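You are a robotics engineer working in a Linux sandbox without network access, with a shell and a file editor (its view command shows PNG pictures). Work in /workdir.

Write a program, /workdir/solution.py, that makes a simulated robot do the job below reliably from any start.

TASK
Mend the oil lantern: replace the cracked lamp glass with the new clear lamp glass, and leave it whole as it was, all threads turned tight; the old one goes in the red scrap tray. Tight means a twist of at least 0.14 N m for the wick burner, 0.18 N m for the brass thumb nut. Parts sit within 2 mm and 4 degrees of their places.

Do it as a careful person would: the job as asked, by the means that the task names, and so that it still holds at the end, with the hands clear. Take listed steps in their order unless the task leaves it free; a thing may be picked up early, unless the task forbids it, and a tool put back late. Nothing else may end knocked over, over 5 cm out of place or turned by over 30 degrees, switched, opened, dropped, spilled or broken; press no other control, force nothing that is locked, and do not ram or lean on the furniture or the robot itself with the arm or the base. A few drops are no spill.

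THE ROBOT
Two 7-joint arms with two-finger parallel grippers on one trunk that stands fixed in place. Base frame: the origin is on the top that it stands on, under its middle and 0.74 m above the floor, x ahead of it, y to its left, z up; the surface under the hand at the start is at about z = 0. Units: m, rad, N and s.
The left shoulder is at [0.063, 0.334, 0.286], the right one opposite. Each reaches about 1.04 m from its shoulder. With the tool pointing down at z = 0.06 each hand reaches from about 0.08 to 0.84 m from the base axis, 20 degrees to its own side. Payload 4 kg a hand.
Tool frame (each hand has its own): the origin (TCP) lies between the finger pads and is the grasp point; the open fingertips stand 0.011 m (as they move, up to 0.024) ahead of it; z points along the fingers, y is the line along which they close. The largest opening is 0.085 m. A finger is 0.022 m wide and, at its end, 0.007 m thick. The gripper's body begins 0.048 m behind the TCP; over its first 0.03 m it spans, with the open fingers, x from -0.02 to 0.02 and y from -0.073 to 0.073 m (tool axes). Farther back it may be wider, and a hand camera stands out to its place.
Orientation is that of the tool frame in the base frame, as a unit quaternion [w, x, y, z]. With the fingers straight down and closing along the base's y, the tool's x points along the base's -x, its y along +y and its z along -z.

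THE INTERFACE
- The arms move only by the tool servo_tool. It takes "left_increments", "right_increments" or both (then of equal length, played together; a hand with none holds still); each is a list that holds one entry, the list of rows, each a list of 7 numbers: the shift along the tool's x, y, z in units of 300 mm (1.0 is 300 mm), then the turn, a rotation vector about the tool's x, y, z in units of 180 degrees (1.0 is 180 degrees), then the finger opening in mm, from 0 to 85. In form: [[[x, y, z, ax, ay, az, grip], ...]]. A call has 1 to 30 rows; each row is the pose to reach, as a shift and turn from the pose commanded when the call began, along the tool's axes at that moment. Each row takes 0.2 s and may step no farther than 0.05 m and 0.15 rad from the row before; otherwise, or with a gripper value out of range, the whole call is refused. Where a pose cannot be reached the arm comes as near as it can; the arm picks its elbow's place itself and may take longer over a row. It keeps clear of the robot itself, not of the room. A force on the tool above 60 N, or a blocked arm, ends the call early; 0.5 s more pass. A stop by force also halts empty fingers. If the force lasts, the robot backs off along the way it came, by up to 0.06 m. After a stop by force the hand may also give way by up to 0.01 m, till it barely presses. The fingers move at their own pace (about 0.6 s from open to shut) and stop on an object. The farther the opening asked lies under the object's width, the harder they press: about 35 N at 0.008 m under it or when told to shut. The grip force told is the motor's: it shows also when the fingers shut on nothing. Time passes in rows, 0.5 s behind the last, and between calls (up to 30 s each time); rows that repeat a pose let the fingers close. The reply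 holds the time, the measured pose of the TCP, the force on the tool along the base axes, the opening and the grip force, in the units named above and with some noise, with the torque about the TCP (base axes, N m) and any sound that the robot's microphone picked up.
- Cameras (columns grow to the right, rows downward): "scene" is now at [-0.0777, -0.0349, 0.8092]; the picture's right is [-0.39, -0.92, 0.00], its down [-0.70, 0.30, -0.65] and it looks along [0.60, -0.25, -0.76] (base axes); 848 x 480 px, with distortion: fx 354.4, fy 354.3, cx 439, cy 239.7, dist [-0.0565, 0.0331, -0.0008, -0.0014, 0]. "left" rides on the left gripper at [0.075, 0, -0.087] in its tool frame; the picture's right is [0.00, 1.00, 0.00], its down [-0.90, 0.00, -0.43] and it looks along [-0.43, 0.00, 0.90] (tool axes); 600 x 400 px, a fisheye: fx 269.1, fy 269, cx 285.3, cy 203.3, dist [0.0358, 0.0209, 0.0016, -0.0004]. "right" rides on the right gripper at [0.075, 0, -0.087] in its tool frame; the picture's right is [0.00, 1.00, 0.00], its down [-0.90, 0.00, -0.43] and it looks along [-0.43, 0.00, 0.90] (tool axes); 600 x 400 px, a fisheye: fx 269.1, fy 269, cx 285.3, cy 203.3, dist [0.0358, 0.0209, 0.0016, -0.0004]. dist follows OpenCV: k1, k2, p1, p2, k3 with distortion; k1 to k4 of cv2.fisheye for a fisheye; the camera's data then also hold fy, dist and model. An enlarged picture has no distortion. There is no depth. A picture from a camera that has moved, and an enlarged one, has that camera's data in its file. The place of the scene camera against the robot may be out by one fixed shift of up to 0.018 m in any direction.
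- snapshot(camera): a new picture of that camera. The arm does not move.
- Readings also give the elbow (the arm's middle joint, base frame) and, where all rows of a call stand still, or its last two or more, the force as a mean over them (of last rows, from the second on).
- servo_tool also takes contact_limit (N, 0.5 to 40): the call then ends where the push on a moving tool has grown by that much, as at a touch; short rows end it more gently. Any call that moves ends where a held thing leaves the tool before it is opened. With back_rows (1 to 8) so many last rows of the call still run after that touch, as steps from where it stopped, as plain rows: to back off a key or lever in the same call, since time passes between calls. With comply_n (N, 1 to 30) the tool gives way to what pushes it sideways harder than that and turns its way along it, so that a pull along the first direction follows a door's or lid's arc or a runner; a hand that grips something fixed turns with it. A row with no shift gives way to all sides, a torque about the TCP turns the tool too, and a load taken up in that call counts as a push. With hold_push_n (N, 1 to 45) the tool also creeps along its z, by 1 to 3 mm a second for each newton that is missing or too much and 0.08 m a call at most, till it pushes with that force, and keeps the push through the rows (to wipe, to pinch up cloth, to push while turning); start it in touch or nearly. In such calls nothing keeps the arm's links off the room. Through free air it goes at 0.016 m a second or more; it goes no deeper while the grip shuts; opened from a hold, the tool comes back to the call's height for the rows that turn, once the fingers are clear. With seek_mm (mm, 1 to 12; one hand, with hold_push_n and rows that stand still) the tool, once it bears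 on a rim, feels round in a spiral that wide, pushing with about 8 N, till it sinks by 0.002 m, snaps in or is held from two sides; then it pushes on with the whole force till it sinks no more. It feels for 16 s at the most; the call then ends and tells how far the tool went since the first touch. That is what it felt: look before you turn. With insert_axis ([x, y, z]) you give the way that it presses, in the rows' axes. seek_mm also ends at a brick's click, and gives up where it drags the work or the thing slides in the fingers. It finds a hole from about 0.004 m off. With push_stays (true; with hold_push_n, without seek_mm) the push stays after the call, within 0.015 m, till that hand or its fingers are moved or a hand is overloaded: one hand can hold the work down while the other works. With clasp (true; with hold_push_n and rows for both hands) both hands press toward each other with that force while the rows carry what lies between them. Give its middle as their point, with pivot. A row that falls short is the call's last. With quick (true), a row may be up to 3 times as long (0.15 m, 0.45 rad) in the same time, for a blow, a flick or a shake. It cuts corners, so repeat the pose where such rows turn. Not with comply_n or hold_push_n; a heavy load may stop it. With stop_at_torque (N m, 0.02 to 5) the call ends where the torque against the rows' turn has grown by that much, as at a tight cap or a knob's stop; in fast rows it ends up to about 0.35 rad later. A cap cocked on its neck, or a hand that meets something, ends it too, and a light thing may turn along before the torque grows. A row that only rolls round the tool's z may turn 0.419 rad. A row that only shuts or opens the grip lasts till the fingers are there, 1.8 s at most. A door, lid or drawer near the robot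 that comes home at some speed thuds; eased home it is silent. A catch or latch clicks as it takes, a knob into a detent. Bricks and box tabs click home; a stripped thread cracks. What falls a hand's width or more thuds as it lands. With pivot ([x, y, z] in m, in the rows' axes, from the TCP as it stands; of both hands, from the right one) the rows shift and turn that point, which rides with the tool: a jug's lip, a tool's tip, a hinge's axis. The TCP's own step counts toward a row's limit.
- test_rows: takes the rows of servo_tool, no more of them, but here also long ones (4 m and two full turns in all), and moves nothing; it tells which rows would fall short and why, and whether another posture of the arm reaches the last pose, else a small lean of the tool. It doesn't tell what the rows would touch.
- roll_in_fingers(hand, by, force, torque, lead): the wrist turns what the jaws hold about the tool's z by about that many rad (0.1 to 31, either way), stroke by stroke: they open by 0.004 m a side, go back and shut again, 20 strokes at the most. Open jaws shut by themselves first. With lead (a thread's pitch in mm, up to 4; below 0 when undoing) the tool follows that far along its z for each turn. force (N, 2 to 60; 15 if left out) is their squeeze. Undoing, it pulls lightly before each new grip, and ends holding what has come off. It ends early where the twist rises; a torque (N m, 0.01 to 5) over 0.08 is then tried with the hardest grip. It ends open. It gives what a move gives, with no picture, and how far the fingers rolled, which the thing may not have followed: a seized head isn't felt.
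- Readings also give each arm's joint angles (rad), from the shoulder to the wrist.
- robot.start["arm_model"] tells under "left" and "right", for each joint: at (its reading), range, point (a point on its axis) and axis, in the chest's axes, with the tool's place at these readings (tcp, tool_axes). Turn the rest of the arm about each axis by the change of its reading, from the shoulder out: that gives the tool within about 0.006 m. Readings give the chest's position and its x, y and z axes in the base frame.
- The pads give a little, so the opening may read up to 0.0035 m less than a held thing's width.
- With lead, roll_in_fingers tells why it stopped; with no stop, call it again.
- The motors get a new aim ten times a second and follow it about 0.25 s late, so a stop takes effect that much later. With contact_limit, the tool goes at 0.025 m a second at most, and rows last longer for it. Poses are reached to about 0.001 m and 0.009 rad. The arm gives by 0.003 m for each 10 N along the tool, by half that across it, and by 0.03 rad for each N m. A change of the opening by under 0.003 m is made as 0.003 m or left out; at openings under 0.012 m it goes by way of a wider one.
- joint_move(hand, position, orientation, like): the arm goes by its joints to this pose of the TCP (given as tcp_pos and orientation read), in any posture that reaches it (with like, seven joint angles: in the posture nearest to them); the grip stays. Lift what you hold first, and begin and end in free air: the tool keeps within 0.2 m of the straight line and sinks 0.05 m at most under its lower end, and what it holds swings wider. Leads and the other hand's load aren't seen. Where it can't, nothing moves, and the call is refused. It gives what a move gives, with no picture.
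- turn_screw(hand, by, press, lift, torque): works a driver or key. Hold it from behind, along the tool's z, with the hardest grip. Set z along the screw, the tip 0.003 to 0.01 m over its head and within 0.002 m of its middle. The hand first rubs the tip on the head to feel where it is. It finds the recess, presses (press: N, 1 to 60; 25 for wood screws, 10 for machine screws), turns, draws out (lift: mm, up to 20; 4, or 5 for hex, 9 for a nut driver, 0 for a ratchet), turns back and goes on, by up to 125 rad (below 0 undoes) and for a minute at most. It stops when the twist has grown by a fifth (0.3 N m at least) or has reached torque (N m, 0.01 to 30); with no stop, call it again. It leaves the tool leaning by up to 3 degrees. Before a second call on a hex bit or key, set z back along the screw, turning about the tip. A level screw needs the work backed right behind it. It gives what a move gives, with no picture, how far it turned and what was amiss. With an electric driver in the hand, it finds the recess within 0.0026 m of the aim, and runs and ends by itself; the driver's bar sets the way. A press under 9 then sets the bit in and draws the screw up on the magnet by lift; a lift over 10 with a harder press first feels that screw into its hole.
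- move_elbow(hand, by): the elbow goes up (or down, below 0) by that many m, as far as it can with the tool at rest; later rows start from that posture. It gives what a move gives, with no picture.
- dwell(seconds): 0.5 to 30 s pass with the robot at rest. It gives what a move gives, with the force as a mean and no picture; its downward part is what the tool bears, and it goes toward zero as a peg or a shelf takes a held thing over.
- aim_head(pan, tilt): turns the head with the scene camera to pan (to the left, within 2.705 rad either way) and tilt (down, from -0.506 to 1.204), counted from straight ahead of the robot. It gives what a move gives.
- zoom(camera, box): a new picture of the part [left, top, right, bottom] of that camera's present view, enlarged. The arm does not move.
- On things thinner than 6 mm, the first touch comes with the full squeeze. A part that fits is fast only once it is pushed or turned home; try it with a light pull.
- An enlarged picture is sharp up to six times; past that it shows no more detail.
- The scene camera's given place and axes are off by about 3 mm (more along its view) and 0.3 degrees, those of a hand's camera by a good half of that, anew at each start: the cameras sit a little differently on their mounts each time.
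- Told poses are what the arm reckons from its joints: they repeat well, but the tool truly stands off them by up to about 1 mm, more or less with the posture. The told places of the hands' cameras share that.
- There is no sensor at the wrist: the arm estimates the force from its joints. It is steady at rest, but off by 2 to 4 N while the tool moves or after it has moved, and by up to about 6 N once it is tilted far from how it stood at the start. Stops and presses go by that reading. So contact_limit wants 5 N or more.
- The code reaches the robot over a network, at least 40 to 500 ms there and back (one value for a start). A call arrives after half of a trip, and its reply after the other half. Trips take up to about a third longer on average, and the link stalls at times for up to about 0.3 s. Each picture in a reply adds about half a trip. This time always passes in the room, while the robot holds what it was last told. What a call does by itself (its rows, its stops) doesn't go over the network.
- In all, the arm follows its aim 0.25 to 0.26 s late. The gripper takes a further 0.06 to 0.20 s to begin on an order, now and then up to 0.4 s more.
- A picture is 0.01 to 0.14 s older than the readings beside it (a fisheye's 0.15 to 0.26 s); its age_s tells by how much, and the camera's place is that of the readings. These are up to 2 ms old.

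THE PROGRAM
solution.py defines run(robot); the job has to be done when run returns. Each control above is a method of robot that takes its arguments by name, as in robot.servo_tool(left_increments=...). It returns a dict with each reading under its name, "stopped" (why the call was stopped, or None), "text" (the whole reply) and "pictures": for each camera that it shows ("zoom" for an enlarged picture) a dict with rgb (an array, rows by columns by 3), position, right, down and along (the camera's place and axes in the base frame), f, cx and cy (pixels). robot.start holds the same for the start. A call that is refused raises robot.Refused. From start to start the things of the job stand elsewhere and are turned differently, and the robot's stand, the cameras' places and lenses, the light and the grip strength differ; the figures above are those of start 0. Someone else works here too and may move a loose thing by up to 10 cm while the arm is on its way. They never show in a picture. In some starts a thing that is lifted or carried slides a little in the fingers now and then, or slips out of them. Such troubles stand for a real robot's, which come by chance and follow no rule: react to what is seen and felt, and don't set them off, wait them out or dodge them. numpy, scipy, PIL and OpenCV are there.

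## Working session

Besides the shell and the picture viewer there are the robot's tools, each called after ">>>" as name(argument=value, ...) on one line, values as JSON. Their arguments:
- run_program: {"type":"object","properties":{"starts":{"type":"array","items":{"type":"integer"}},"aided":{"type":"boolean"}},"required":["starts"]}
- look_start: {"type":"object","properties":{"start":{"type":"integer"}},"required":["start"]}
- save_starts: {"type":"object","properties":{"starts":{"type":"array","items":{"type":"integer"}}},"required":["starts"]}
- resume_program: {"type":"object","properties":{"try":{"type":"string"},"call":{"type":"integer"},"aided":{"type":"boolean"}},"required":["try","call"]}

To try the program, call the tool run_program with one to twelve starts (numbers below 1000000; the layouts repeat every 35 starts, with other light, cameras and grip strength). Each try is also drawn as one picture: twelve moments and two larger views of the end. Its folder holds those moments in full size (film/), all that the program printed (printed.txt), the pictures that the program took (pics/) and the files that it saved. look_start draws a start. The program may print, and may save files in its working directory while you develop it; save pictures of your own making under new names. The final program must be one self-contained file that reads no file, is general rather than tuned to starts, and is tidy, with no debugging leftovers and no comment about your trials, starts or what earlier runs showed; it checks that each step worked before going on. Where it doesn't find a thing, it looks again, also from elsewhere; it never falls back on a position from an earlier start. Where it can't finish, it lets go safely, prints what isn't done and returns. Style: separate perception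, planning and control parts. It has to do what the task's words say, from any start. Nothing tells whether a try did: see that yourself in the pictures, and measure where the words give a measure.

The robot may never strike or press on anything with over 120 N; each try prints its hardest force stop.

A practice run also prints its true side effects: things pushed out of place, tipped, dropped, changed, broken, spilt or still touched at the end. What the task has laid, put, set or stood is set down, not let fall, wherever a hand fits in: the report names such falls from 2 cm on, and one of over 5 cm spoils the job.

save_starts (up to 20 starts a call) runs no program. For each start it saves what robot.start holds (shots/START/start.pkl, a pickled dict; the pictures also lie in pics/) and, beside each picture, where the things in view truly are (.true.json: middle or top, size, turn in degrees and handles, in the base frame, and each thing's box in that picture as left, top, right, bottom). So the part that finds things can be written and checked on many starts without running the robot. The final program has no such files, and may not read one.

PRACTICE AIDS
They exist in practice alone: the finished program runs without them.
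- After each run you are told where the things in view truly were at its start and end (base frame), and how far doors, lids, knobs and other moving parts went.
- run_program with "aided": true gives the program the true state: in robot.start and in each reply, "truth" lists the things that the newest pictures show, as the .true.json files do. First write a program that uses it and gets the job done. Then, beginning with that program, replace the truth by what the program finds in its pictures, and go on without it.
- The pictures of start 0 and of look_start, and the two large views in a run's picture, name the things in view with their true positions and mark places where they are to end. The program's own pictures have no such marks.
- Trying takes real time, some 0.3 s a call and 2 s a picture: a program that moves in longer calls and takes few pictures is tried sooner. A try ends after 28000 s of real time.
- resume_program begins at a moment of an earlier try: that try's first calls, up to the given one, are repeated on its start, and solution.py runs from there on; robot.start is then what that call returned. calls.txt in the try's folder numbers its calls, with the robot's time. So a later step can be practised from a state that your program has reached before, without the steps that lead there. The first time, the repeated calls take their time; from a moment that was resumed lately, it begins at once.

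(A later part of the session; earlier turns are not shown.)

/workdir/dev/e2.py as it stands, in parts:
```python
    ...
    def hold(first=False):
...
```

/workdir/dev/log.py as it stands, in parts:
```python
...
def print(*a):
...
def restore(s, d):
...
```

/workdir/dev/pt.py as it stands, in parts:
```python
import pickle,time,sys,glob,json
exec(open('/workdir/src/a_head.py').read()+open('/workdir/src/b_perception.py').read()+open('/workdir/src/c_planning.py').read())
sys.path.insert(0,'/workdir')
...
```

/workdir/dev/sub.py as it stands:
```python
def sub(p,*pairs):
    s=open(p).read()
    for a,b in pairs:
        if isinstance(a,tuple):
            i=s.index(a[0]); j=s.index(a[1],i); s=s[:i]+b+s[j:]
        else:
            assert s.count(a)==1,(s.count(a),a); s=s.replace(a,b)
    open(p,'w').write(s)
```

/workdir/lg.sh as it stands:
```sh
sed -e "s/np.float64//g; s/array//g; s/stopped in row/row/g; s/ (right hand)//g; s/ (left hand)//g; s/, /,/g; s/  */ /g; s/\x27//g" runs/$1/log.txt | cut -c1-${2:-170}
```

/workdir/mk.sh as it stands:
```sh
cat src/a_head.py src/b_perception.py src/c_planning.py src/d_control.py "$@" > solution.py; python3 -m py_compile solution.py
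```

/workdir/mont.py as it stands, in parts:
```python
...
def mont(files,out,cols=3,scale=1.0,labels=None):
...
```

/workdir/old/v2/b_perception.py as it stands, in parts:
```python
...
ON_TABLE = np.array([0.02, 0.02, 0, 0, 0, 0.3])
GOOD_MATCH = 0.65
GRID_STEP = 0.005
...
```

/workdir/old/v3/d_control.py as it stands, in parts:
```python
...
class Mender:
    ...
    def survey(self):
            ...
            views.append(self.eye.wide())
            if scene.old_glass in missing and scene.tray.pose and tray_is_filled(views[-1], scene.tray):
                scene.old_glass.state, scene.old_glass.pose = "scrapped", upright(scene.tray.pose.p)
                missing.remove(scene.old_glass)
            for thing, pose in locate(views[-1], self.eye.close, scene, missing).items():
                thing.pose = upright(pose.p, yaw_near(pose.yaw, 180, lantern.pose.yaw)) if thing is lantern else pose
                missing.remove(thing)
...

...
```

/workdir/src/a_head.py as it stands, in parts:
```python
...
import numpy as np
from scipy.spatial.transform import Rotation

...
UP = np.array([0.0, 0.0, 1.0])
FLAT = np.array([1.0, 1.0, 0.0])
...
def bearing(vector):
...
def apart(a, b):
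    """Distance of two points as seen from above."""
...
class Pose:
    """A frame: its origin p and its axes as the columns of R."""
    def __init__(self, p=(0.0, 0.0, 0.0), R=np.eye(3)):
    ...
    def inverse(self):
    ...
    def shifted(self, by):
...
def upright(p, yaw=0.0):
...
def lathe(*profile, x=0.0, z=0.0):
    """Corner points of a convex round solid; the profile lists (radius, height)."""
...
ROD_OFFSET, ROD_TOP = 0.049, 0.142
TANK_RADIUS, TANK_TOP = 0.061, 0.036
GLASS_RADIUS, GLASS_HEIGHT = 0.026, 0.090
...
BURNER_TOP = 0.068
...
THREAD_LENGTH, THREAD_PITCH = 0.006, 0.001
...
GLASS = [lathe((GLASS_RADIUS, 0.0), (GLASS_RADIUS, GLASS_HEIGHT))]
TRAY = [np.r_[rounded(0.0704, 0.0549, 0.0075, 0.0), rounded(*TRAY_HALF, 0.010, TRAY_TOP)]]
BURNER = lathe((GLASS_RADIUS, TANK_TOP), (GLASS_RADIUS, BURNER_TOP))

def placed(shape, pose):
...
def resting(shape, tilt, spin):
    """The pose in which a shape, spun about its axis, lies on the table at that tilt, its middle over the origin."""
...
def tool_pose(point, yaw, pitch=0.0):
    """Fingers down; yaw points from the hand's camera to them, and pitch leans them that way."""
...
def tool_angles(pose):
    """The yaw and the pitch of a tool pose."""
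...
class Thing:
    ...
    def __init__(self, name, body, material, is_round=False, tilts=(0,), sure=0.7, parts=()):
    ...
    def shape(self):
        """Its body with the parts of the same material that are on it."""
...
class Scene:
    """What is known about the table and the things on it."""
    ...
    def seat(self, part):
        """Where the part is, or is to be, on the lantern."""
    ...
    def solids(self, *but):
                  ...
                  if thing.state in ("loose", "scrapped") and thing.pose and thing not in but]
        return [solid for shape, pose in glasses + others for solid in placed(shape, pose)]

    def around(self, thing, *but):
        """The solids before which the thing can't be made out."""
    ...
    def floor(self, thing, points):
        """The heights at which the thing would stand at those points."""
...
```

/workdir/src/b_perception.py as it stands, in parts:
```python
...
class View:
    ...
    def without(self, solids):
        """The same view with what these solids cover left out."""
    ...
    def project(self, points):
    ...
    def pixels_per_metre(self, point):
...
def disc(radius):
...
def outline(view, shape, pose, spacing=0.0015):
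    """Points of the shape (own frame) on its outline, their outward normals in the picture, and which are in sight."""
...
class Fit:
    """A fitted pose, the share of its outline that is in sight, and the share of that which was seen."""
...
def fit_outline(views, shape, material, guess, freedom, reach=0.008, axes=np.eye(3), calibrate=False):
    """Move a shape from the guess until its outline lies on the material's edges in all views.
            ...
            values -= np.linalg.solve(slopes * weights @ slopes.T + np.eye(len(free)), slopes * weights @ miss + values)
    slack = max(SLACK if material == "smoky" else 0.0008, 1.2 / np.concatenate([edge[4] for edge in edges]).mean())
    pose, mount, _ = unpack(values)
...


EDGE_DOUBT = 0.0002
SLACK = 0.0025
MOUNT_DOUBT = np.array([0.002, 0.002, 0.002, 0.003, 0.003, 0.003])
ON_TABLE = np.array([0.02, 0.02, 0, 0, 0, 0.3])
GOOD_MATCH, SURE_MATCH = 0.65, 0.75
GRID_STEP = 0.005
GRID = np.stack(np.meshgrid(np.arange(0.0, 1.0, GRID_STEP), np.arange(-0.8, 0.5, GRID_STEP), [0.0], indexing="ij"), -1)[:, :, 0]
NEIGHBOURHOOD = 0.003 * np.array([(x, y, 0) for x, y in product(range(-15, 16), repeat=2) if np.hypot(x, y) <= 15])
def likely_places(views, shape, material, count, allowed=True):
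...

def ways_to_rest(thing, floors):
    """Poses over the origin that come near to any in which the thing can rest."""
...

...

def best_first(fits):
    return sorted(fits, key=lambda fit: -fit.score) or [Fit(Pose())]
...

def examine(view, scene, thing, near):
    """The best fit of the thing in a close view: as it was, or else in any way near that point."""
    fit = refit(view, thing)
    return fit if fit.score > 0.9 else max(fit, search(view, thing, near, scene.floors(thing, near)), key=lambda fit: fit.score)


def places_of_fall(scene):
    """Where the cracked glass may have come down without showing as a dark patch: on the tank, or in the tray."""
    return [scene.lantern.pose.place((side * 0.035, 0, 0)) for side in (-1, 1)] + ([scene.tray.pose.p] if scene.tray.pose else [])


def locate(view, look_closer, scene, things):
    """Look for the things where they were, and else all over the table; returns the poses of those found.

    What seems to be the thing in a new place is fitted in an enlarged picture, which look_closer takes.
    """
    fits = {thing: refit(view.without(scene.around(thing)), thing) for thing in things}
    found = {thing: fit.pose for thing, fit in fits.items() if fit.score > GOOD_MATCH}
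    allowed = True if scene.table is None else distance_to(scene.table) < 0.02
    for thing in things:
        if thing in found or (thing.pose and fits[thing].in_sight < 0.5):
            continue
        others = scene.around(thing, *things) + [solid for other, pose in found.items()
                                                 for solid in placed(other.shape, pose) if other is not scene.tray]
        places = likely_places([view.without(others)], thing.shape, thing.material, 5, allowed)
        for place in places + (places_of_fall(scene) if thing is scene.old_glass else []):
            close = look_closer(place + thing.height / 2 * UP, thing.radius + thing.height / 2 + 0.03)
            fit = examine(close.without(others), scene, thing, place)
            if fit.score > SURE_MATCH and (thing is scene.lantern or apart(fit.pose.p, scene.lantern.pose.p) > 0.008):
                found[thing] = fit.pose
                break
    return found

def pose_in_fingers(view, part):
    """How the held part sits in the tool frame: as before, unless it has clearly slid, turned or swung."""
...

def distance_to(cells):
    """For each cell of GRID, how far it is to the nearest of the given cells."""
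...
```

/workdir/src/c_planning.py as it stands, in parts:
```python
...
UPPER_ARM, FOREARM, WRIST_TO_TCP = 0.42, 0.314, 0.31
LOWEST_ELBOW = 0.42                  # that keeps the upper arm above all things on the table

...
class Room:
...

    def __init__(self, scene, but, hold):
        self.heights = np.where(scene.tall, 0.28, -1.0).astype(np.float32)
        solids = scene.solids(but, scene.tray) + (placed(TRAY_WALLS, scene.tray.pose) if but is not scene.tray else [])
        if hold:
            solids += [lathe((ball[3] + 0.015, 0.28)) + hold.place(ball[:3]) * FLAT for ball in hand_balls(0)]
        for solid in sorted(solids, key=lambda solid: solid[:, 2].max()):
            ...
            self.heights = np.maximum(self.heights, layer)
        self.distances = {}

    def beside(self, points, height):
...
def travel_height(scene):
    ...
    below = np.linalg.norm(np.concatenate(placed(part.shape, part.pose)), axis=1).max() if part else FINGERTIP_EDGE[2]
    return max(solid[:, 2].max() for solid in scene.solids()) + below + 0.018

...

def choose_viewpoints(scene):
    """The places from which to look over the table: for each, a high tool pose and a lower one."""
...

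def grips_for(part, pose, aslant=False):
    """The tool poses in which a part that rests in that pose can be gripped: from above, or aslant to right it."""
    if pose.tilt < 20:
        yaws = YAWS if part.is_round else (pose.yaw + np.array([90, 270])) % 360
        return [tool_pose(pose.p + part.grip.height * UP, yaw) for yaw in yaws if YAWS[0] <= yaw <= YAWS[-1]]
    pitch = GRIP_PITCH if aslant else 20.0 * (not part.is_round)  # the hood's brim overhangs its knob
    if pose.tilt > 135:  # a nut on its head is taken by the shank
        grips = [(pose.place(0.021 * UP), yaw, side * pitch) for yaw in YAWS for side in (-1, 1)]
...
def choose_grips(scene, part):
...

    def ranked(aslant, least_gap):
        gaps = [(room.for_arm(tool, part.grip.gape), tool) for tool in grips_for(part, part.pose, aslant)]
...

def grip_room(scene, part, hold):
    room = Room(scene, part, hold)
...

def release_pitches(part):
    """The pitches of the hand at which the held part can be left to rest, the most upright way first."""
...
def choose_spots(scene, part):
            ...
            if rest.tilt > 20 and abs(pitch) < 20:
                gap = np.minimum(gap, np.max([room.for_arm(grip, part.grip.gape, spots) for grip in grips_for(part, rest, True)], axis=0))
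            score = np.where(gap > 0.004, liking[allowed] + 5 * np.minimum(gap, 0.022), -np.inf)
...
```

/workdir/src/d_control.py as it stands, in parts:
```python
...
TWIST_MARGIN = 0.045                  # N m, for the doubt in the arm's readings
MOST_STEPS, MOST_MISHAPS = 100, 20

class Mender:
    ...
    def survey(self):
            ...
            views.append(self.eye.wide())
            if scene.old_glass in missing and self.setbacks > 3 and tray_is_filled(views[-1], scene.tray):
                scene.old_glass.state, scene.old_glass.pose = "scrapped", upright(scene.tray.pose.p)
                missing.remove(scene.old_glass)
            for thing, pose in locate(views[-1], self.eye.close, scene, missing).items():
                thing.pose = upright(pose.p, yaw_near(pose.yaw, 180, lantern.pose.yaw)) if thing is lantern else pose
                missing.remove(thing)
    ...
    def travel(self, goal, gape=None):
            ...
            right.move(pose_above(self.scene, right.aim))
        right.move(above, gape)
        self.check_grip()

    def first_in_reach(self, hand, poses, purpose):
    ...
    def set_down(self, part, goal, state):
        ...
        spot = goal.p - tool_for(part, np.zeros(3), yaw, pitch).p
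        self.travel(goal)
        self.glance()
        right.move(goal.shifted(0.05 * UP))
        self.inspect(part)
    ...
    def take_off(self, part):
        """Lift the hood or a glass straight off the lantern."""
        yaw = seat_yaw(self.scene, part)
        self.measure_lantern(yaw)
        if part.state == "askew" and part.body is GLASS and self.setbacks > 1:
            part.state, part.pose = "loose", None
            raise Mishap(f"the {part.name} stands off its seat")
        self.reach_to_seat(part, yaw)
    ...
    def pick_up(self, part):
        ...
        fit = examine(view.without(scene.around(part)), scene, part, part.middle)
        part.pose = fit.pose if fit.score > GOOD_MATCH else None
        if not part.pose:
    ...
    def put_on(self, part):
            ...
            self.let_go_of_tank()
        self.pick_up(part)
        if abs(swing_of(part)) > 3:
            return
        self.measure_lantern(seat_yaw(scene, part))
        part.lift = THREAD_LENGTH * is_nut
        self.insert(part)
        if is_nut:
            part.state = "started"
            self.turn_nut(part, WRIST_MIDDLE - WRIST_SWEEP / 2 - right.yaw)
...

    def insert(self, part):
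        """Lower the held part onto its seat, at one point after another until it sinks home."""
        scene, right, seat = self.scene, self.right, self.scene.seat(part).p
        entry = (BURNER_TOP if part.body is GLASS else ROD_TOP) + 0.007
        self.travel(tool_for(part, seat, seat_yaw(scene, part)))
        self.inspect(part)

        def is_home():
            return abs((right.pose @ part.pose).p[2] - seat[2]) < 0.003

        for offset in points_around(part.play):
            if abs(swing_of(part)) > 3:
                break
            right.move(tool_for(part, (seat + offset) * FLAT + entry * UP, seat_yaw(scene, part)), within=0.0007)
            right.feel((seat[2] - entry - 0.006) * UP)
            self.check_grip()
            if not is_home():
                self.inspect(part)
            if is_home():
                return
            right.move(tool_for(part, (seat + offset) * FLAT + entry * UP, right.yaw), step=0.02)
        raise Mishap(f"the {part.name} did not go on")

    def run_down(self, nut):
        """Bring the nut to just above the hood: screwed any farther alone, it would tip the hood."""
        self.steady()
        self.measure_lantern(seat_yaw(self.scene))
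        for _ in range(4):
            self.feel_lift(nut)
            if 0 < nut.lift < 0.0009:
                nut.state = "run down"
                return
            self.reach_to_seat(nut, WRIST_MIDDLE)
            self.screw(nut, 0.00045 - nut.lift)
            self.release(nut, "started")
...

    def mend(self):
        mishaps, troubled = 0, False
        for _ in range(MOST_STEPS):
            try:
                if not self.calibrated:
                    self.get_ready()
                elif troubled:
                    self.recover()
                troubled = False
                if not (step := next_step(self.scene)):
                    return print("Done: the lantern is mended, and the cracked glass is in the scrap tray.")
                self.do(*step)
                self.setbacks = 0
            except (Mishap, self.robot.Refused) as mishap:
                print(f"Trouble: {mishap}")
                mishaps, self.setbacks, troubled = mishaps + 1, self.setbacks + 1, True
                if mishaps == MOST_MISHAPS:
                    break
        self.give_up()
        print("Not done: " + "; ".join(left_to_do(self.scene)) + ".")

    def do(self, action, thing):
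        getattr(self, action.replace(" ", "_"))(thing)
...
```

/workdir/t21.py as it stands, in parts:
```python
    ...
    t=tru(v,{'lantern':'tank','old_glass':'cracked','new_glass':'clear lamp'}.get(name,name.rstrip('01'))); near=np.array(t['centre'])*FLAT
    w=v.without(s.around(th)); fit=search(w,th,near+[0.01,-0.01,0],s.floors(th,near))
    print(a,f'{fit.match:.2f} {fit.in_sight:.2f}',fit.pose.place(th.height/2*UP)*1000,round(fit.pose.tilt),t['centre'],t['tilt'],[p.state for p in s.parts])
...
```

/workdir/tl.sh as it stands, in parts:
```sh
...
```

```bash
cd /workdir && python3 - <<'EOF'
exec(open('dev/sub.py').read())
sub('src/a_head.py',
 ('BURNER = lathe((GLASS_RADIUS, TANK_TOP), (GLASS_RADIUS, BURNER_TOP))', 'BURNER = [lathe((GLASS_RADIUS, TANK_TOP), (GLASS_RADIUS, BURNER_TOP))]'),
 ('''        return [solid for shape, pose in glasses + others for solid in placed(shape, pose)]''',
  '''        return [solid for shape, pose in [(BURNER, self.lantern.pose), *glasses, *others] for solid in placed(shape, pose)]'''),
)
sub('src/b_perception.py',
 ('''    slack = max(SLACK if material == "smoky" else 0.0008, 1.2 / np.concatenate([edge[4] for edge in edges]).mean())''',
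  '''    slack = max(GLASS_WALL if material == "smoky" else 0.0008, 1.2 / np.concatenate([edge[4] for edge in edges]).mean())'''),
 ('''SLACK = 0.0025\n''', '''GLASS_WALL = 0.0025  # where any edge will do, the inner one of a rim does too\n'''),
 ('GOOD_MATCH, SURE_MATCH = 0.65, 0.75', 'GOOD_MATCH = 0.65'),
 (('def ways_to_rest(', 'def best_first'), '''def ways_to_rest(thing):
    """Poses over the origin that come near to any in which the thing can rest."""
    for tilt in thing.tilts:
        yaws = range(0, 360, 15) if tilt % 180 else (0,) if thing.is_round else range(0, 180, 10)
        spins = range(60, 121, 15) if tilt and not thing.is_round else (0,)
        for yaw, spin in product(yaws, spins):
            yield upright(np.zeros(3), yaw) @ resting(thing.shape, tilt, spin)


def search(view, scene, thing, near):
    """The best fit of the thing in the neighbourhood of a point, in any way that it can rest there."""
    maps = edge_maps(view, thing.material, max(1.0, 0.002 * view.pixels_per_metre(near)))
    places = near * FLAT + NEIGHBOURHOOD
    places[:, 2] = scene.floor(thing, places)
    guesses = []
    for rest in ways_to_rest(thing):
        points, normals, _ = outline(view, thing.shape, rest.shifted(places[len(places) // 2]), 0.004)
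        if len(points):
            pixels = view.project(rest.place(points) + places[:, None])
            column, row = np.clip(pixels + 1.5, 0, np.add(view.size, 1)).astype(int).T
            scores = maps[np.round(bearing(normals.T) / 22.5).astype(int)[:, None] % 16, row, column].mean(axis=0)
            guesses.append(Fit(rest.shifted(places[scores.argmax()]), scores.max(), 1.0))
    fits = [fit_outline([view], thing.shape, thing.material, guess.pose, ON_TABLE, 0.005) for guess in best_first(guesses)[:6]]
    return best_first(fits)[0]


'''),
 (('def examine(', 'def pose_in_fingers'), '''def examine(view, scene, thing, near):
    """The best fit of the thing in a close view: as it was, or else in any way near that point."""
    fit = refit(view, thing)
    return fit if fit.score > max(0.9, thing.sure) else best_first([fit, search(view, scene, thing, near)])[0]


def locate(view, look_closer, scene, things):
    """Look for the things where they were, and else all over the table; returns the poses of those found.

    What seems to be the thing in a new place is fitted in an enlarged picture, which look_closer takes.
    """
    fits = {thing: refit(view.without(scene.around(thing)), thing) for thing in things}
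    found = {thing: fit.pose for thing, fit in fits.items() if fit.score > max(GOOD_MATCH, thing.sure)}
    on_table = np.ones(GRID.shape[:2], bool) if scene.table is None else distance_to(scene.table) < 0.02
    for thing in things:
        if thing in found or (thing.pose and fits[thing].in_sight < 0.35):
            continue
        others = scene.around(thing, *things) + [solid for other, pose in found.items()
                                                 for solid in placed(other.shape, pose) if other is not scene.tray]
        places = likely_places([view.without(others)], thing.shape, thing.material, 5, on_table)
        for place in places + [scene.lantern.pose.p] * (thing is scene.old_glass):  # on the tank it is no lone patch
            close = look_closer(place + thing.height / 2 * UP, thing.radius + thing.height / 2 + 0.03)
            fit = examine(close.without(others), scene, thing, place)
            middle = fit.pose.place(thing.height / 2 * UP)
            if fit.score > thing.sure and at_cells(on_table, middle) and (thing is scene.lantern or apart(middle, scene.lantern.pose.p) > 0.008):
                found[thing] = fit.pose
                break
    return found


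'''),
 ('''def distance_to(cells):''', '''def at_cells(values, points):
    """What a map over GRID holds at the points."""
    cells = np.round((points - GRID[0, 0])[..., :2] / GRID_STEP).astype(int)
    return values[tuple(np.moveaxis(np.clip(cells, 0, np.array(values.shape) - 1), -1, 0))]


def distance_to(cells):'''),
)
sub('src/c_planning.py',
 (('    def __init__(self, scene, but, hold):', '        if hold:'), '''    def __init__(self, scene, but, hold):
        unknown = np.clip(3 * distance_to(scene.table), 0.2, 0.28)  # what is very tall leans back from its foot
        self.heights = np.where(scene.tall, unknown, -1.0).astype(np.float32)
        solids = scene.solids(but)
'''),
 ('''        self.distances = {}
''', '''        self.distances, self.tops = {}, {}

    def top(self, points, radius):
        """The height of the tallest thing within the radius of each point."""
        cells = int(np.ceil(radius / GRID_STEP))
        if cells not in self.tops:
            self.tops[cells] = cv2.dilate(self.heights, disc(cells))
        return at_cells(self.tops[cells], points)
'''),
 ('''def choose_viewpoints(scene):''', '''def low_way(scene, start, goal):
    """Tool poses that take a held glass to a place above the goal, around tall things rather than over them.

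    Of the ways with one bend, it is that on which the glass would fall least far if it slipped.
    """
    glass, room = scene.held, Room(scene, None, scene.steadied and scene.hold)
    foot = glass.pose.place(GLASS_RADIUS * UP)
    balls = np.r_[hand_balls(glass.grip.width), [[*foot, GLASS_RADIUS]]]
    bends = (start.p + goal.p) / 2 + 0.01 * np.array([(x, y, 0) for x, y in product(range(-15, 16), repeat=2)])
    shares = np.linspace(0, 1, 13)[:, None, None]
    ways = np.r_[start.p + shares * (bends - start.p), bends + shares[1:] * (goal.p - bends)] * FLAT
    yaws = np.linspace(tool_angles(start)[0], tool_angles(goal)[0], len(ways))
    for points, yaw in zip(ways, yaws):
        centres = tool_pose(np.zeros(3), yaw).place(balls[:, :3])
        points[:, 2] = np.max([np.maximum(room.top(points + centre, radius + 0.012), 0.022) + radius - centre[2] + HEADROOM
                               for centre, radius in zip(centres, balls[:, 3])], axis=0)
    ways[..., 2] = maximum_filter1d(ways[..., 2], 3, axis=0)
    ends = np.r_[[np.full_like(bends, start.p)], ways, [np.full_like(bends, goal.p)]]
    near_edge = np.maximum(0.1 - at_cells(distance_to(~scene.table & ~scene.tall), ends), 0)
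    risks = (ends[..., 2] - 0.05 + 3 * near_edge)[1:] * np.linalg.norm(np.diff(ends, axis=0), axis=-1)
    return [tool_pose(point, yaw) for point, yaw in zip(ways[:, risks.sum(axis=0).argmin()], yaws)]


def choose_viewpoints(scene):'''),
 ('+ below + 0.018', '+ below + HEADROOM'),
 ('''LOWEST_ELBOW = 0.42 ''', '''HEADROOM = 0.018                     # under what is carried
LOWEST_ELBOW = 0.42 '''),
)
sub('src/a_head.py', ('from scipy.spatial', 'from scipy.ndimage import maximum_filter1d\nfrom scipy.spatial'))
EOF
cat > t28.py <<'EOF'
exec(open('dev/pt.py').read())
import re
ims=[]
for d in sorted(glob.glob('runs/017_start*'))[:12]:
    log=open(d+'/log.txt').read()
    for pat in ('scrap cracked glass','put on clear glass'):
        m=re.search(r'#(\d+) t\d+ == '+pat,log)
        if not m: continue
        sc=Scene(); st=pickle.load(open(f'{d}/s{int(m[1]):03d}.pkl','rb')); restore(sc,st)
        if 'scrap' in pat:
            if sc.held is not sc.old_glass: continue
            start=Pose(*st['hands'][1][0]); goal=choose_tray_spots(sc,sc.old_glass)[0]
        else:
            g=sc.new_glass; sc.steadied=False; start=choose_grips(sc,g)[0]; g.state='held'; g.pose=start.inverse()@g.pose; start=start.shifted(0.03*UP)
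            goal=tool_for(g,sc.seat(g).p,seat_yaw(sc,g))
        t=time.time(); w=low_way(sc,start,goal); t=time.time()-t
        print(d[-7:],pat[:5],f'{t:.2f}s',tool_angles(start)[0].round(),tool_angles(goal)[0].round(),[int(p.p[2]*1000-82) for p in w])
        room=Room(sc,None,sc.steadied and sc.hold); im=cv2.applyColorMap((np.clip(room.heights,0,0.28)*900).astype(np.uint8),cv2.COLORMAP_JET); im[~sc.table&~sc.tall]=0
        im=cv2.resize(im,None,fx=4,fy=4,interpolation=cv2.INTER_NEAREST)
        for p in w: cv2.circle(im,tuple((((p.p-GRID[0,0])[1::-1]/GRID_STEP+.5)*4).astype(int)),2,(255,255,255),-1)
        ims.append(im[240:660,260:660][::-1,::-1].copy())
from mont import mont
mont(ims[:12],'v/m.png',4,0.8)
EOF
python3 t28.py
```

```text
start26 scrap 0.10s 136.0 225.0 [298, 298, 298, 298, 239, 219, 170, 160, 54, 47, 47, 47, 47, 47, 47, 47, 47, 47, 47, 47, 47, 47, 47, 47, 47]
start26 put o 0.06s 202.0 135.0 [39, 39, 39, 39, 61, 61, 61, 61, 61, 61, 53, 53, 53, 53, 86, 86, 86, 86, 86, 86, 86, 86, 86, 86, 86]
start27 scrap 0.03s 135.0 225.0 [298, 298, 298, 298, 298, 239, 219, 199, 170, 54, 47, 47, 47, 47, 47, 47, 47, 47, 47, 47, 47, 47, 47, 47, 47]
start27 put o 0.03s 202.0 135.0 [39, 39, 39, 39, 39, 61, 61, 61, 61, 61, 61, 53, 53, 53, 86, 86, 86, 86, 86, 86, 86, 86, 86, 86, 86]
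start28 scrap 0.03s 135.0 225.0 [86, 86, 86, 86, 86, 86, 86, 86, 86, 86, 86, 86, 86, 54, 54, 54, 54, 54, 54, 47, 47, 47, 47, 47, 47]
start28 put o 0.03s 202.0 136.0 [39, 39, 39, 39, 39, 39, 39, 53, 61, 86, 86, 86, 86, 86, 86, 86, 86, 86, 86, 86, 86, 86, 86, 86, 86]
start29 scrap 0.03s 139.0 225.0 [85, 85, 85, 85, 85, 85, 85, 85, 85, 85, 85, 85, 85, 85, 85, 85, 53, 53, 53, 53, 46, 46, 46, 46, 46]
start29 put o 0.03s 180.0 139.0 [39, 39, 39, 61, 61, 61, 61, 61, 61, 53, 53, 53, 53, 53, 53, 86, 86, 86, 86, 86, 86, 86, 86, 86, 86]
start30 scrap 0.03s 136.0 225.0 [298, 298, 298, 298, 239, 219, 170, 160, 54, 47, 47, 47, 47, 47, 47, 47, 47, 47, 47, 47, 47, 47, 47, 47, 47]
start30 put o 0.03s 202.0 136.0 [39, 39, 39, 39, 39, 61, 61, 81, 81, 86, 86, 86, 86, 86, 86, 86, 86, 86, 86, 86, 86, 86, 86, 86, 86]
start31 scrap 0.03s 135.0 225.0 [85, 85, 85, 85, 85, 85, 85, 85, 85, 85, 85, 85, 85, 53, 53, 53, 53, 53, 53, 46, 46, 46, 46, 46, 46]
start31 put o 0.03s 180.0 135.0 [39, 39, 39, 39, 61, 61, 61, 61, 61, 61, 61, 53, 53, 53, 53, 86, 86, 86, 86, 86, 86, 86, 86, 86, 86]
start32 scrap 0.03s 136.0 225.0 [297, 297, 297, 297, 239, 219, 170, 159, 53, 46, 46, 46, 46, 46, 46, 46, 46, 46, 46, 46, 46, 46, 46, 46, 46]
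start32 put o 0.03s 180.0 136.0 [39, 39, 39, 39, 57, 57, 57, 57, 53, 53, 61, 86, 86, 86, 86, 86, 86, 86, 86, 86, 86, 86, 86, 86, 86]
start33 scrap 0.03s 136.0 225.0 [298, 298, 298, 298, 239, 219, 199, 160, 54, 47, 47, 47, 47, 47, 47, 47, 47, 47, 47, 47, 47, 47, 47, 47, 47]
start33 put o 0.03s 180.0 136.0 [39, 39, 39, 39, 53, 53, 53, 53, 53, 53, 53, 53, 53, 53, 61, 86, 86, 86, 86, 86, 86, 86, 86, 86, 86]
start35 scrap 0.03s 135.0 225.0 [85, 85, 85, 85, 85, 85, 85, 85, 85, 85, 85, 85, 85, 85, 85, 53, 53, 53, 53, 46, 46, 46, 46, 46, 46]
start35 put o 0.03s 202.0 135.0 [39, 39, 39, 39, 39, 39, 39, 39, 53, 53, 53, 53, 86, 86, 86, 86, 86, 86, 86, 86, 86, 86, 86, 86, 86]
start36 scrap 0.03s 135.0 225.0 [86, 86, 86, 86, 86, 86, 86, 86, 86, 86, 86, 86, 54, 54, 54, 54, 54, 54, 47, 47, 47, 47, 47, 47, 47]
start36 put o 0.03s 202.0 136.0 [39, 39, 39, 39, 61, 61, 61, 61, 61, 61, 61, 53, 53, 86, 86, 86, 86, 86, 86, 86, 86, 86, 86, 86, 86]
start37 scrap 0.03s 134.0 225.0 [298, 298, 298, 298, 298, 298, 298, 298, 298, 298, 298, 298, 298, 298, 298, 298, 239, 219, 199, 47, 47, 47, 47, 47, 47]
start37 put o 0.03s 202.0 134.0 [39, 39, 39, 39, 61, 61, 61, 61, 61, 86, 86, 86, 86, 86, 86, 86, 86, 86, 86, 86, 86, 86, 86, 86, 86]
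```

```bash
cd /workdir && python3 - <<'EOF'
exec(open('dev/sub.py').read())
sub('src/c_planning.py',
 ('''            solids += [lathe((ball[3] + 0.015, 0.28)) + hold.place(ball[:3]) * FLAT for ball in hand_balls(0)]''',
  '''            solids += [lathe((ball[3] + 0.012, ball[3] + 0.012)) + hold.place(ball[:3]) for ball in hand_balls(0)]'''))
EOF
python3 t28.py | grep scrap
```

```text
start26 scrap 0.04s 136.0 225.0 [108, 160, 160, 160, 160, 160, 160, 160, 160, 160, 160, 160, 160, 160, 160, 160, 160, 61, 61, 47, 47, 47, 47, 47, 47]
start27 scrap 0.03s 135.0 225.0 [107, 125, 125, 125, 125, 125, 125, 125, 125, 125, 125, 149, 149, 149, 125, 107, 54, 54, 54, 47, 47, 47, 47, 47, 47]
start28 scrap 0.03s 135.0 225.0 [86, 86, 86, 86, 86, 86, 86, 86, 86, 86, 86, 86, 86, 54, 54, 54, 54, 54, 54, 47, 47, 47, 47, 47, 47]
start29 scrap 0.04s 139.0 225.0 [85, 85, 85, 85, 85, 85, 85, 85, 85, 85, 85, 85, 85, 85, 85, 85, 53, 53, 53, 53, 46, 46, 46, 46, 46]
start30 scrap 0.04s 136.0 225.0 [108, 108, 95, 95, 86, 86, 86, 86, 86, 86, 86, 86, 54, 54, 61, 61, 61, 61, 61, 61, 47, 47, 47, 47, 47]
start31 scrap 0.04s 135.0 225.0 [85, 85, 85, 85, 85, 85, 85, 85, 85, 85, 85, 85, 85, 53, 53, 53, 53, 53, 53, 46, 46, 46, 46, 46, 46]
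start32 scrap 0.03s 136.0 225.0 [107, 107, 94, 85, 85, 85, 85, 85, 85, 53, 53, 53, 53, 53, 53, 53, 53, 53, 53, 53, 46, 46, 46, 46, 46]
start33 scrap 0.03s 136.0 225.0 [107, 107, 94, 86, 86, 86, 86, 86, 86, 54, 54, 54, 54, 54, 54, 54, 54, 54, 54, 54, 47, 47, 47, 47, 47]
start35 scrap 0.03s 135.0 225.0 [85, 85, 85, 85, 85, 85, 85, 85, 85, 85, 85, 85, 85, 85, 85, 53, 53, 53, 53, 46, 46, 46, 46, 46, 46]
start36 scrap 0.03s 135.0 225.0 [86, 86, 86, 86, 86, 86, 86, 86, 86, 86, 86, 86, 54, 54, 54, 54, 54, 54, 47, 47, 47, 47, 47, 47, 47]
start37 scrap 0.04s 134.0 225.0 [108, 126, 126, 126, 126, 126, 126, 126, 126, 126, 126, 126, 126, 126, 126, 108, 54, 54, 54, 47, 47, 47, 47, 47, 47]
```

View /workdir/v/m.png

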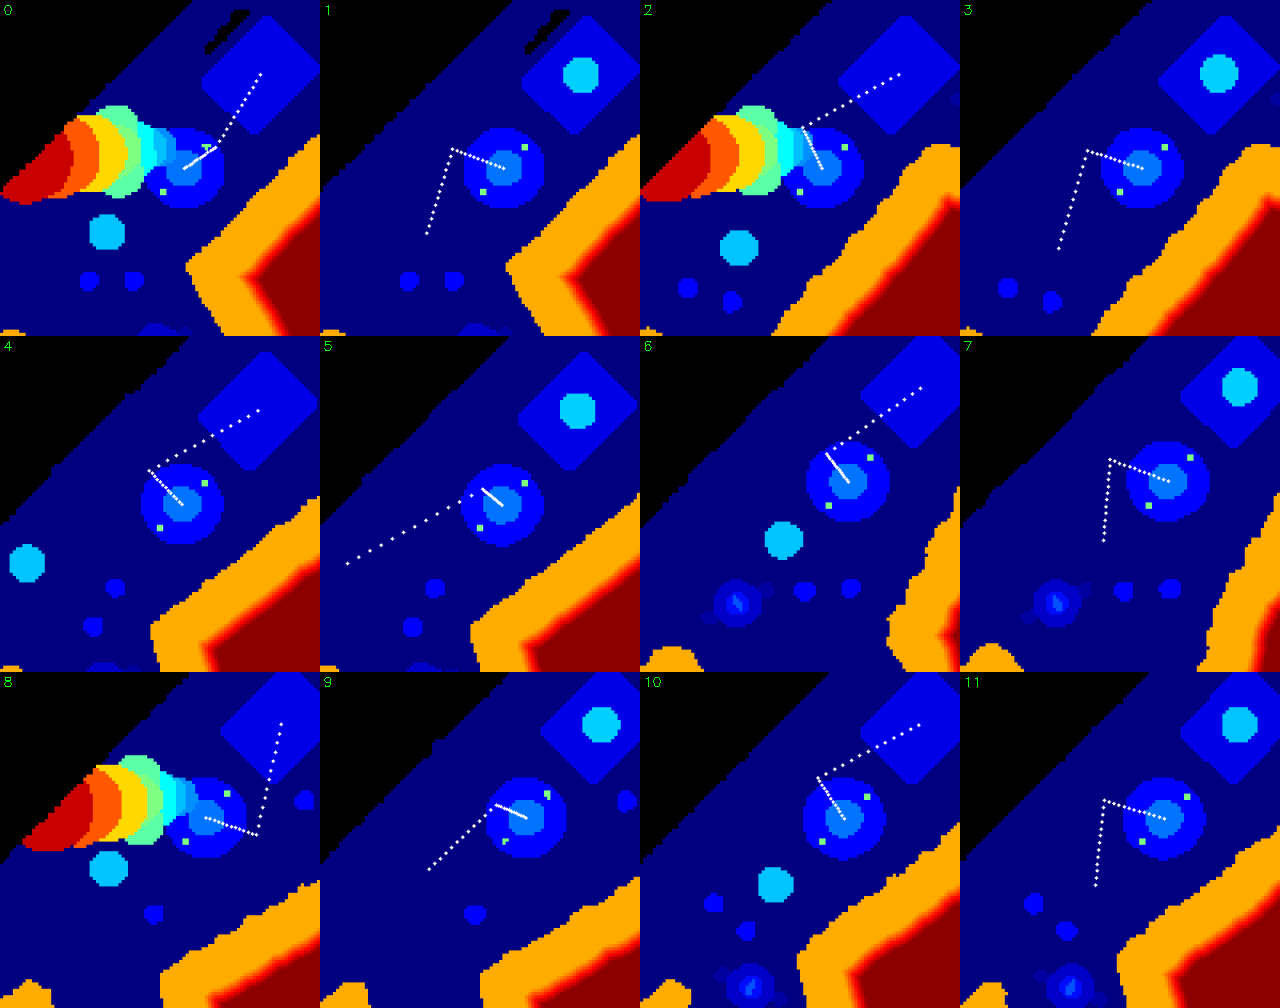

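```bash
cd /workdir && python3 - <<'EOF'
exec(open('dev/sub.py').read())
sub('src/c_planning.py',
 (('def grips_for(', '    if pose.tilt < 20:'), '''def grips_for(part, pose, pitch=0.0):
    """The tool poses in which a part that rests in that pose can be gripped; one that has fallen over, at that pitch."""
'''),
 ('''    pitch = GRIP_PITCH if aslant else 20.0 * (not part.is_round)  # the hood's brim overhangs its knob\n''', ''),
 (('    def ranked(aslant', 'def grip_room'), '''    def ranked(pitch, least_gap):
        gaps = [(room.for_arm(tool, part.grip.gape), tool) for tool in grips_for(part, part.pose, pitch)]
        gaps.sort(key=lambda gap: 4e-5 * abs(tool_angles(gap[1])[0] - WRIST_MIDDLE) - min(gap[0], 0.03))
        return [tool for gap, tool in gaps if gap > least_gap]

    aslant = [GRIP_PITCH] * (part is not scene.old_glass) + [20.0] * (part is scene.hood)  # its brim overhangs its knob
    return [tool for pitch in aslant if part.has_fallen_over for tool in ranked(pitch, 0.002)] + ranked(0.0, -0.025)


'''),
 ('grips_for(part, rest, True)]', 'grips_for(part, rest, GRIP_PITCH)]'),
 ('''def release_pitches(part):''', '''def hangs_plumb(part):
    return abs(swing_of(part)) < 3


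def release_pitches(part):'''),
)
sub('src/d_control.py',
 ('MOST_STEPS, MOST_MISHAPS = 100, 20', 'MOST_STEPS, MOST_SETBACKS = 80, 8'),
 ('''            if scene.old_glass in missing and self.setbacks > 3 and tray_is_filled(views[-1], scene.tray):
                scene.old_glass.state, scene.old_glass.pose = "scrapped", upright(scene.tray.pose.p)
                missing.remove(scene.old_glass)
            for thing, pose in locate(views[-1], self.eye.close, scene, missing).items():
''', '''            if scene.old_glass in missing and scene.tray.pose and tray_is_filled(views[-1], scene.tray):
                scene.old_glass.state, scene.old_glass.pose = "scrapped", upright(scene.tray.pose.p)
                missing.remove(scene.old_glass)
            for thing, pose in locate(views[-1], self.eye.close, scene, missing).items():
'''),
 ('''        right.move(above, gape)
        self.check_grip()
''', '''        right.move(above, gape, 0.025 if self.scene.held else 0.04)
        self.check_grip()

    def carry(self, part, goal):
        """Take the held part to a place above the pose; a glass, which breaks if it falls far, is kept low."""
        if part.body is not GLASS or not hangs_plumb(part):
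            return self.travel(goal)
        right, way = self.right, low_way(self.scene, self.right.aim, goal)
        right.move(way[0], step=0.02)
        right.go([(pose, right.gape) for start, end in zip(way, way[1:]) for pose in straight_way(start, end, 0.02, 7.5)])
        right.move(way[-1])
        self.check_grip()
'''),
 ('''        self.travel(goal)
        self.glance()
        right.move(goal.shifted(0.05 * UP))''', '''        self.carry(part, goal)
        self.glance()
        right.move(goal.shifted(0.04 * UP), step=0.025)'''),
 ('''        yaw = seat_yaw(self.scene, part)
        self.measure_lantern(yaw)
''', '''        yaw = seat_yaw(self.scene, part)
        if part.body is GLASS:
            self.let_go_of_tank()
        self.measure_lantern(yaw)
'''),
 ('fit.pose if fit.score > GOOD_MATCH else None', 'fit.pose if fit.score > part.sure else None'),
 (('''        self.pick_up(part)
        if abs(swing_of(part)) > 3:''', '        part.lift = THREAD_LENGTH * is_nut'), '''        self.measure_lantern(seat_yaw(scene, part))
        self.pick_up(part)
        if not hangs_plumb(part):
            return
'''),
 (('    def insert(self, part):', '    def run_down'), '''    def insert(self, part):
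        """Bring the held part to its seat; if it does not go on, look at it from higher up and try all around."""
        above = tool_for(part, self.scene.seat(part).p, seat_yaw(self.scene, part))
        self.carry(part, above)
        self.glance()
        self.inspect(part)
        if self.sinks_home(part, np.zeros(3)):
            return
        self.travel(above)
        self.inspect(part)
        if not any(self.sinks_home(part, offset) for offset in points_around(part.play)):
            raise Mishap(f"the {part.name} did not go on")

    def sinks_home(self, part, offset):
        """Lower the held part that far off its seat; it is lifted again unless it comes to rest at the right height."""
        scene, right, seat = self.scene, self.right, self.scene.seat(part).p + offset
        entry = seat * FLAT + ((BURNER_TOP if part.body is GLASS else ROD_TOP) + 0.007) * UP

        def is_home():
            return abs((right.pose @ part.pose).p[2] - seat[2]) < 0.003

        if not hangs_plumb(part):
            return False
        right.move(tool_for(part, entry, seat_yaw(scene, part)), within=0.0007)
        right.feel(seat - entry - 0.006 * UP)
        self.check_grip()
        if not is_home():
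            self.inspect(part)
        if is_home():
            return True
        right.move(tool_for(part, entry, right.yaw), step=0.02)
        return False

'''),
 (('    def mend(self):', '    def do(self'), '''    def mend(self):
        for _ in range(MOST_STEPS):
            try:
                if not self.calibrated:
                    self.get_ready()
                elif self.setbacks:
                    self.recover()
                if not (step := next_step(self.scene)):
                    return print("Done: the lantern is mended, and the cracked glass is in the scrap tray.")
                self.do(*step)
                self.setbacks = 0
            except (Mishap, self.robot.Refused) as mishap:
                print(f"Trouble: {mishap}")
                self.setbacks += 1
                if self.setbacks == MOST_SETBACKS:
                    break
        self.give_up()
        print("Not done: " + "; ".join(left_to_do(self.scene)) + ".")

'''),
)
EOF
grep -n "swing_of(part)) > 3\|SURE_MATCH\|in_tray\|floors\|TRAY_WALLS" src/*
```

```text
(no output)
```

```bash
cd /workdir && grep "examine scrap tray" runs/*/log.txt | awk '{print $1,$2,$9,$10,$11,$12,$13,$14,$15,$16}' | sed 's/runs.//; s/.log.txt://' | head -44
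```

```text
017_start26 #16 -409.] t0 m0.30 s1.00 true t0 err 38.0
017_start26 #17 -384.] t0 m0.85 s1.00 true t0 err 2.8
017_start27 #16 -382.] t0 m0.75 s1.00 true t0 err 0.7
017_start27 #17 -382.] t0 m0.82 s1.00 true t0 err 0.8
017_start28 #16 -381.] t0 m0.88 s1.00 true t0 err 1.4
017_start28 #294 -381.] t0 m0.68 s0.74 true t0 err 1.2
017_start28 #295 -381.] t0 m0.65 s0.77 true t0 err 1.1
017_start28 #296 -381.] t0 m0.68 s0.76 true t0 err 1.3
017_start29 #15 -417.] t0 m0.87 s1.00 true t0 err 1.7
017_start30 #15 -418.] t0 m0.85 s1.00 true t0 err 1.4
017_start31 #16 -415.] t0 m0.85 s1.00 true t0 err 2.8
017_start31 #135 -415.] t0 m0.62 s0.55 true t0 err 2.3
017_start31 #136 -415.] t0 m0.62 s0.55 true t0 err 2.4
017_start31 #137 -415.] t0 m0.62 s0.44 true t0 err 2.6
017_start31 #138 -428.] t0 m0.68 s0.47 true t0 err 17.8
017_start32 #16 -381.] t0 m0.78 s1.00 true t0 err 1.0
017_start32 #211 -381.] t0 m0.55 s0.81 true t0 err 1.1
017_start32 #212 -381.] t0 m0.58 s0.81 true t0 err 1.1
017_start33 #16 -382.] t0 m0.78 s1.00 true t0 err 1.3
017_start34 #15 -381.] t0 m0.87 s1.00 true t0 err 1.4
017_start35 #16 -382.] t0 m0.86 s1.00 true t0 err 1.8
017_start36 #16 -382.] t0 m0.79 s1.00 true t0 err 1.0
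017_start37 #17 -383.] t0 m0.86 s1.00 true t0 err 1.3
018_start38 #15 -382.] t0 m0.94 s1.00 true t0 err 1.3
018_start39 #15 -382.] t0 m0.94 s1.00 true t0 err 1.3
018_start40 #16 -383.] t0 m0.95 s1.00 true t0 err 1.7
018_start41 #16 -381.] t0 m0.90 s1.00 true t0 err 1.2
018_start42 #16 -382.] t0 m0.92 s1.00 true t0 err 0.9
018_start43 #16 -380.] t0 m0.96 s1.00 true t0 err 2.0
018_start44 #16 -382.] t0 m0.94 s1.00 true t0 err 1.1
018_start45 #17 -382.] t0 m0.94 s1.00 true t0 err 1.4
018_start46 #15 -418.] t0 m0.93 s1.00 true t0 err 2.5
018_start46 #108 -420.] t0 m0.56 s0.81 true t0 err 3.6
018_start46 #109 -418.] t0 m0.71 s0.81 true t0 err 1.1
018_start46 #110 -418.] t0 m0.73 s0.81 true t0 err 1.2
018_start47 #15 -382.] t0 m0.92 s1.00 true t0 err 2.2
018_start47 #318 -350.] t0 m0.73 s0.80 true t0 err 2.0
018_start47 #319 -332.] t0 m0.38 s0.77 true t0 err 26.7
018_start47 #320 -339.] t0 m0.36 s0.60 true t0 err 36.4
018_start47 #321 -372.] t0 m0.42 s0.89 true t0 err 21.5
018_start47 #325 -351.] t0 m0.69 s0.79 none   
018_start47 #326 -328.] t0 m0.43 s0.66 none   
018_start47 #327 -351.] t0 m0.34 s1.00 none   
018_start47 #328 -351.] t0 m0.34 s1.00 none   
```

```bash
cd /workdir && sed -i 's/fit=search(w,th,near+\[0.01,-0.01,0\],s.floors(th,near))/fit=search(w,s,th,near+[0.01,-0.01,0])/' t21.py && python3 t21.py 018_start46/v107:tray 018_start46/v108:tray 018_start46/v109:tray 018_start42/v152:tray 018_start39/v193:tray 018_start47/v151:tray | cut -c1-90; sh tl.sh 018_start46 100 115
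```

```text
018_start46/v107:tray 0.61 0.78 [ 740.36 -414.55   14.5 ] 0 [0.743, -0.417, 0.015] 0 ['loo
018_start46/v108:tray 0.55 0.80 [ 740.81 -419.86   14.5 ] 0 [0.743, -0.417, 0.015] 0 ['loo
018_start46/v109:tray 0.72 0.80 [ 742.29 -417.86   14.5 ] 0 [0.743, -0.417, 0.015] 0 ['loo
018_start42/v152:tray 0.81 0.80 [ 707.38 -383.7    14.5 ] 0 [0.708, -0.383, 0.015] 0 ['loo
018_start39/v193:tray 0.97 1.00 [ 706.38 -381.87   14.5 ] 0 [0.708, -0.381, 0.015] 0 ['loo
018_start47/v151:tray 0.96 0.97 [ 706.82 -382.89   14.5 ] 0 [0.708, -0.383, 0.015] 0 ['loo
#103 t282 == set aside nut
 #108 t287 examine scrap tray [ 741 -420] t0 m0.56 s0.81 true t0 err 3.6
 #109 t287 examine scrap tray [ 742 -418] t0 m0.71 s0.81 true t0 err 1.1
 #110 t287 examine scrap tray [ 742 -418] t0 m0.73 s0.81 true t0 err 1.2
 #112 t290 inhand nut [ 0.2 0.1 17 ] sw 0.3 y58 F 32.1 true [ 0.9 0.1 16.1] 1 75.0
 #114 t294 right z34.0 contact
```

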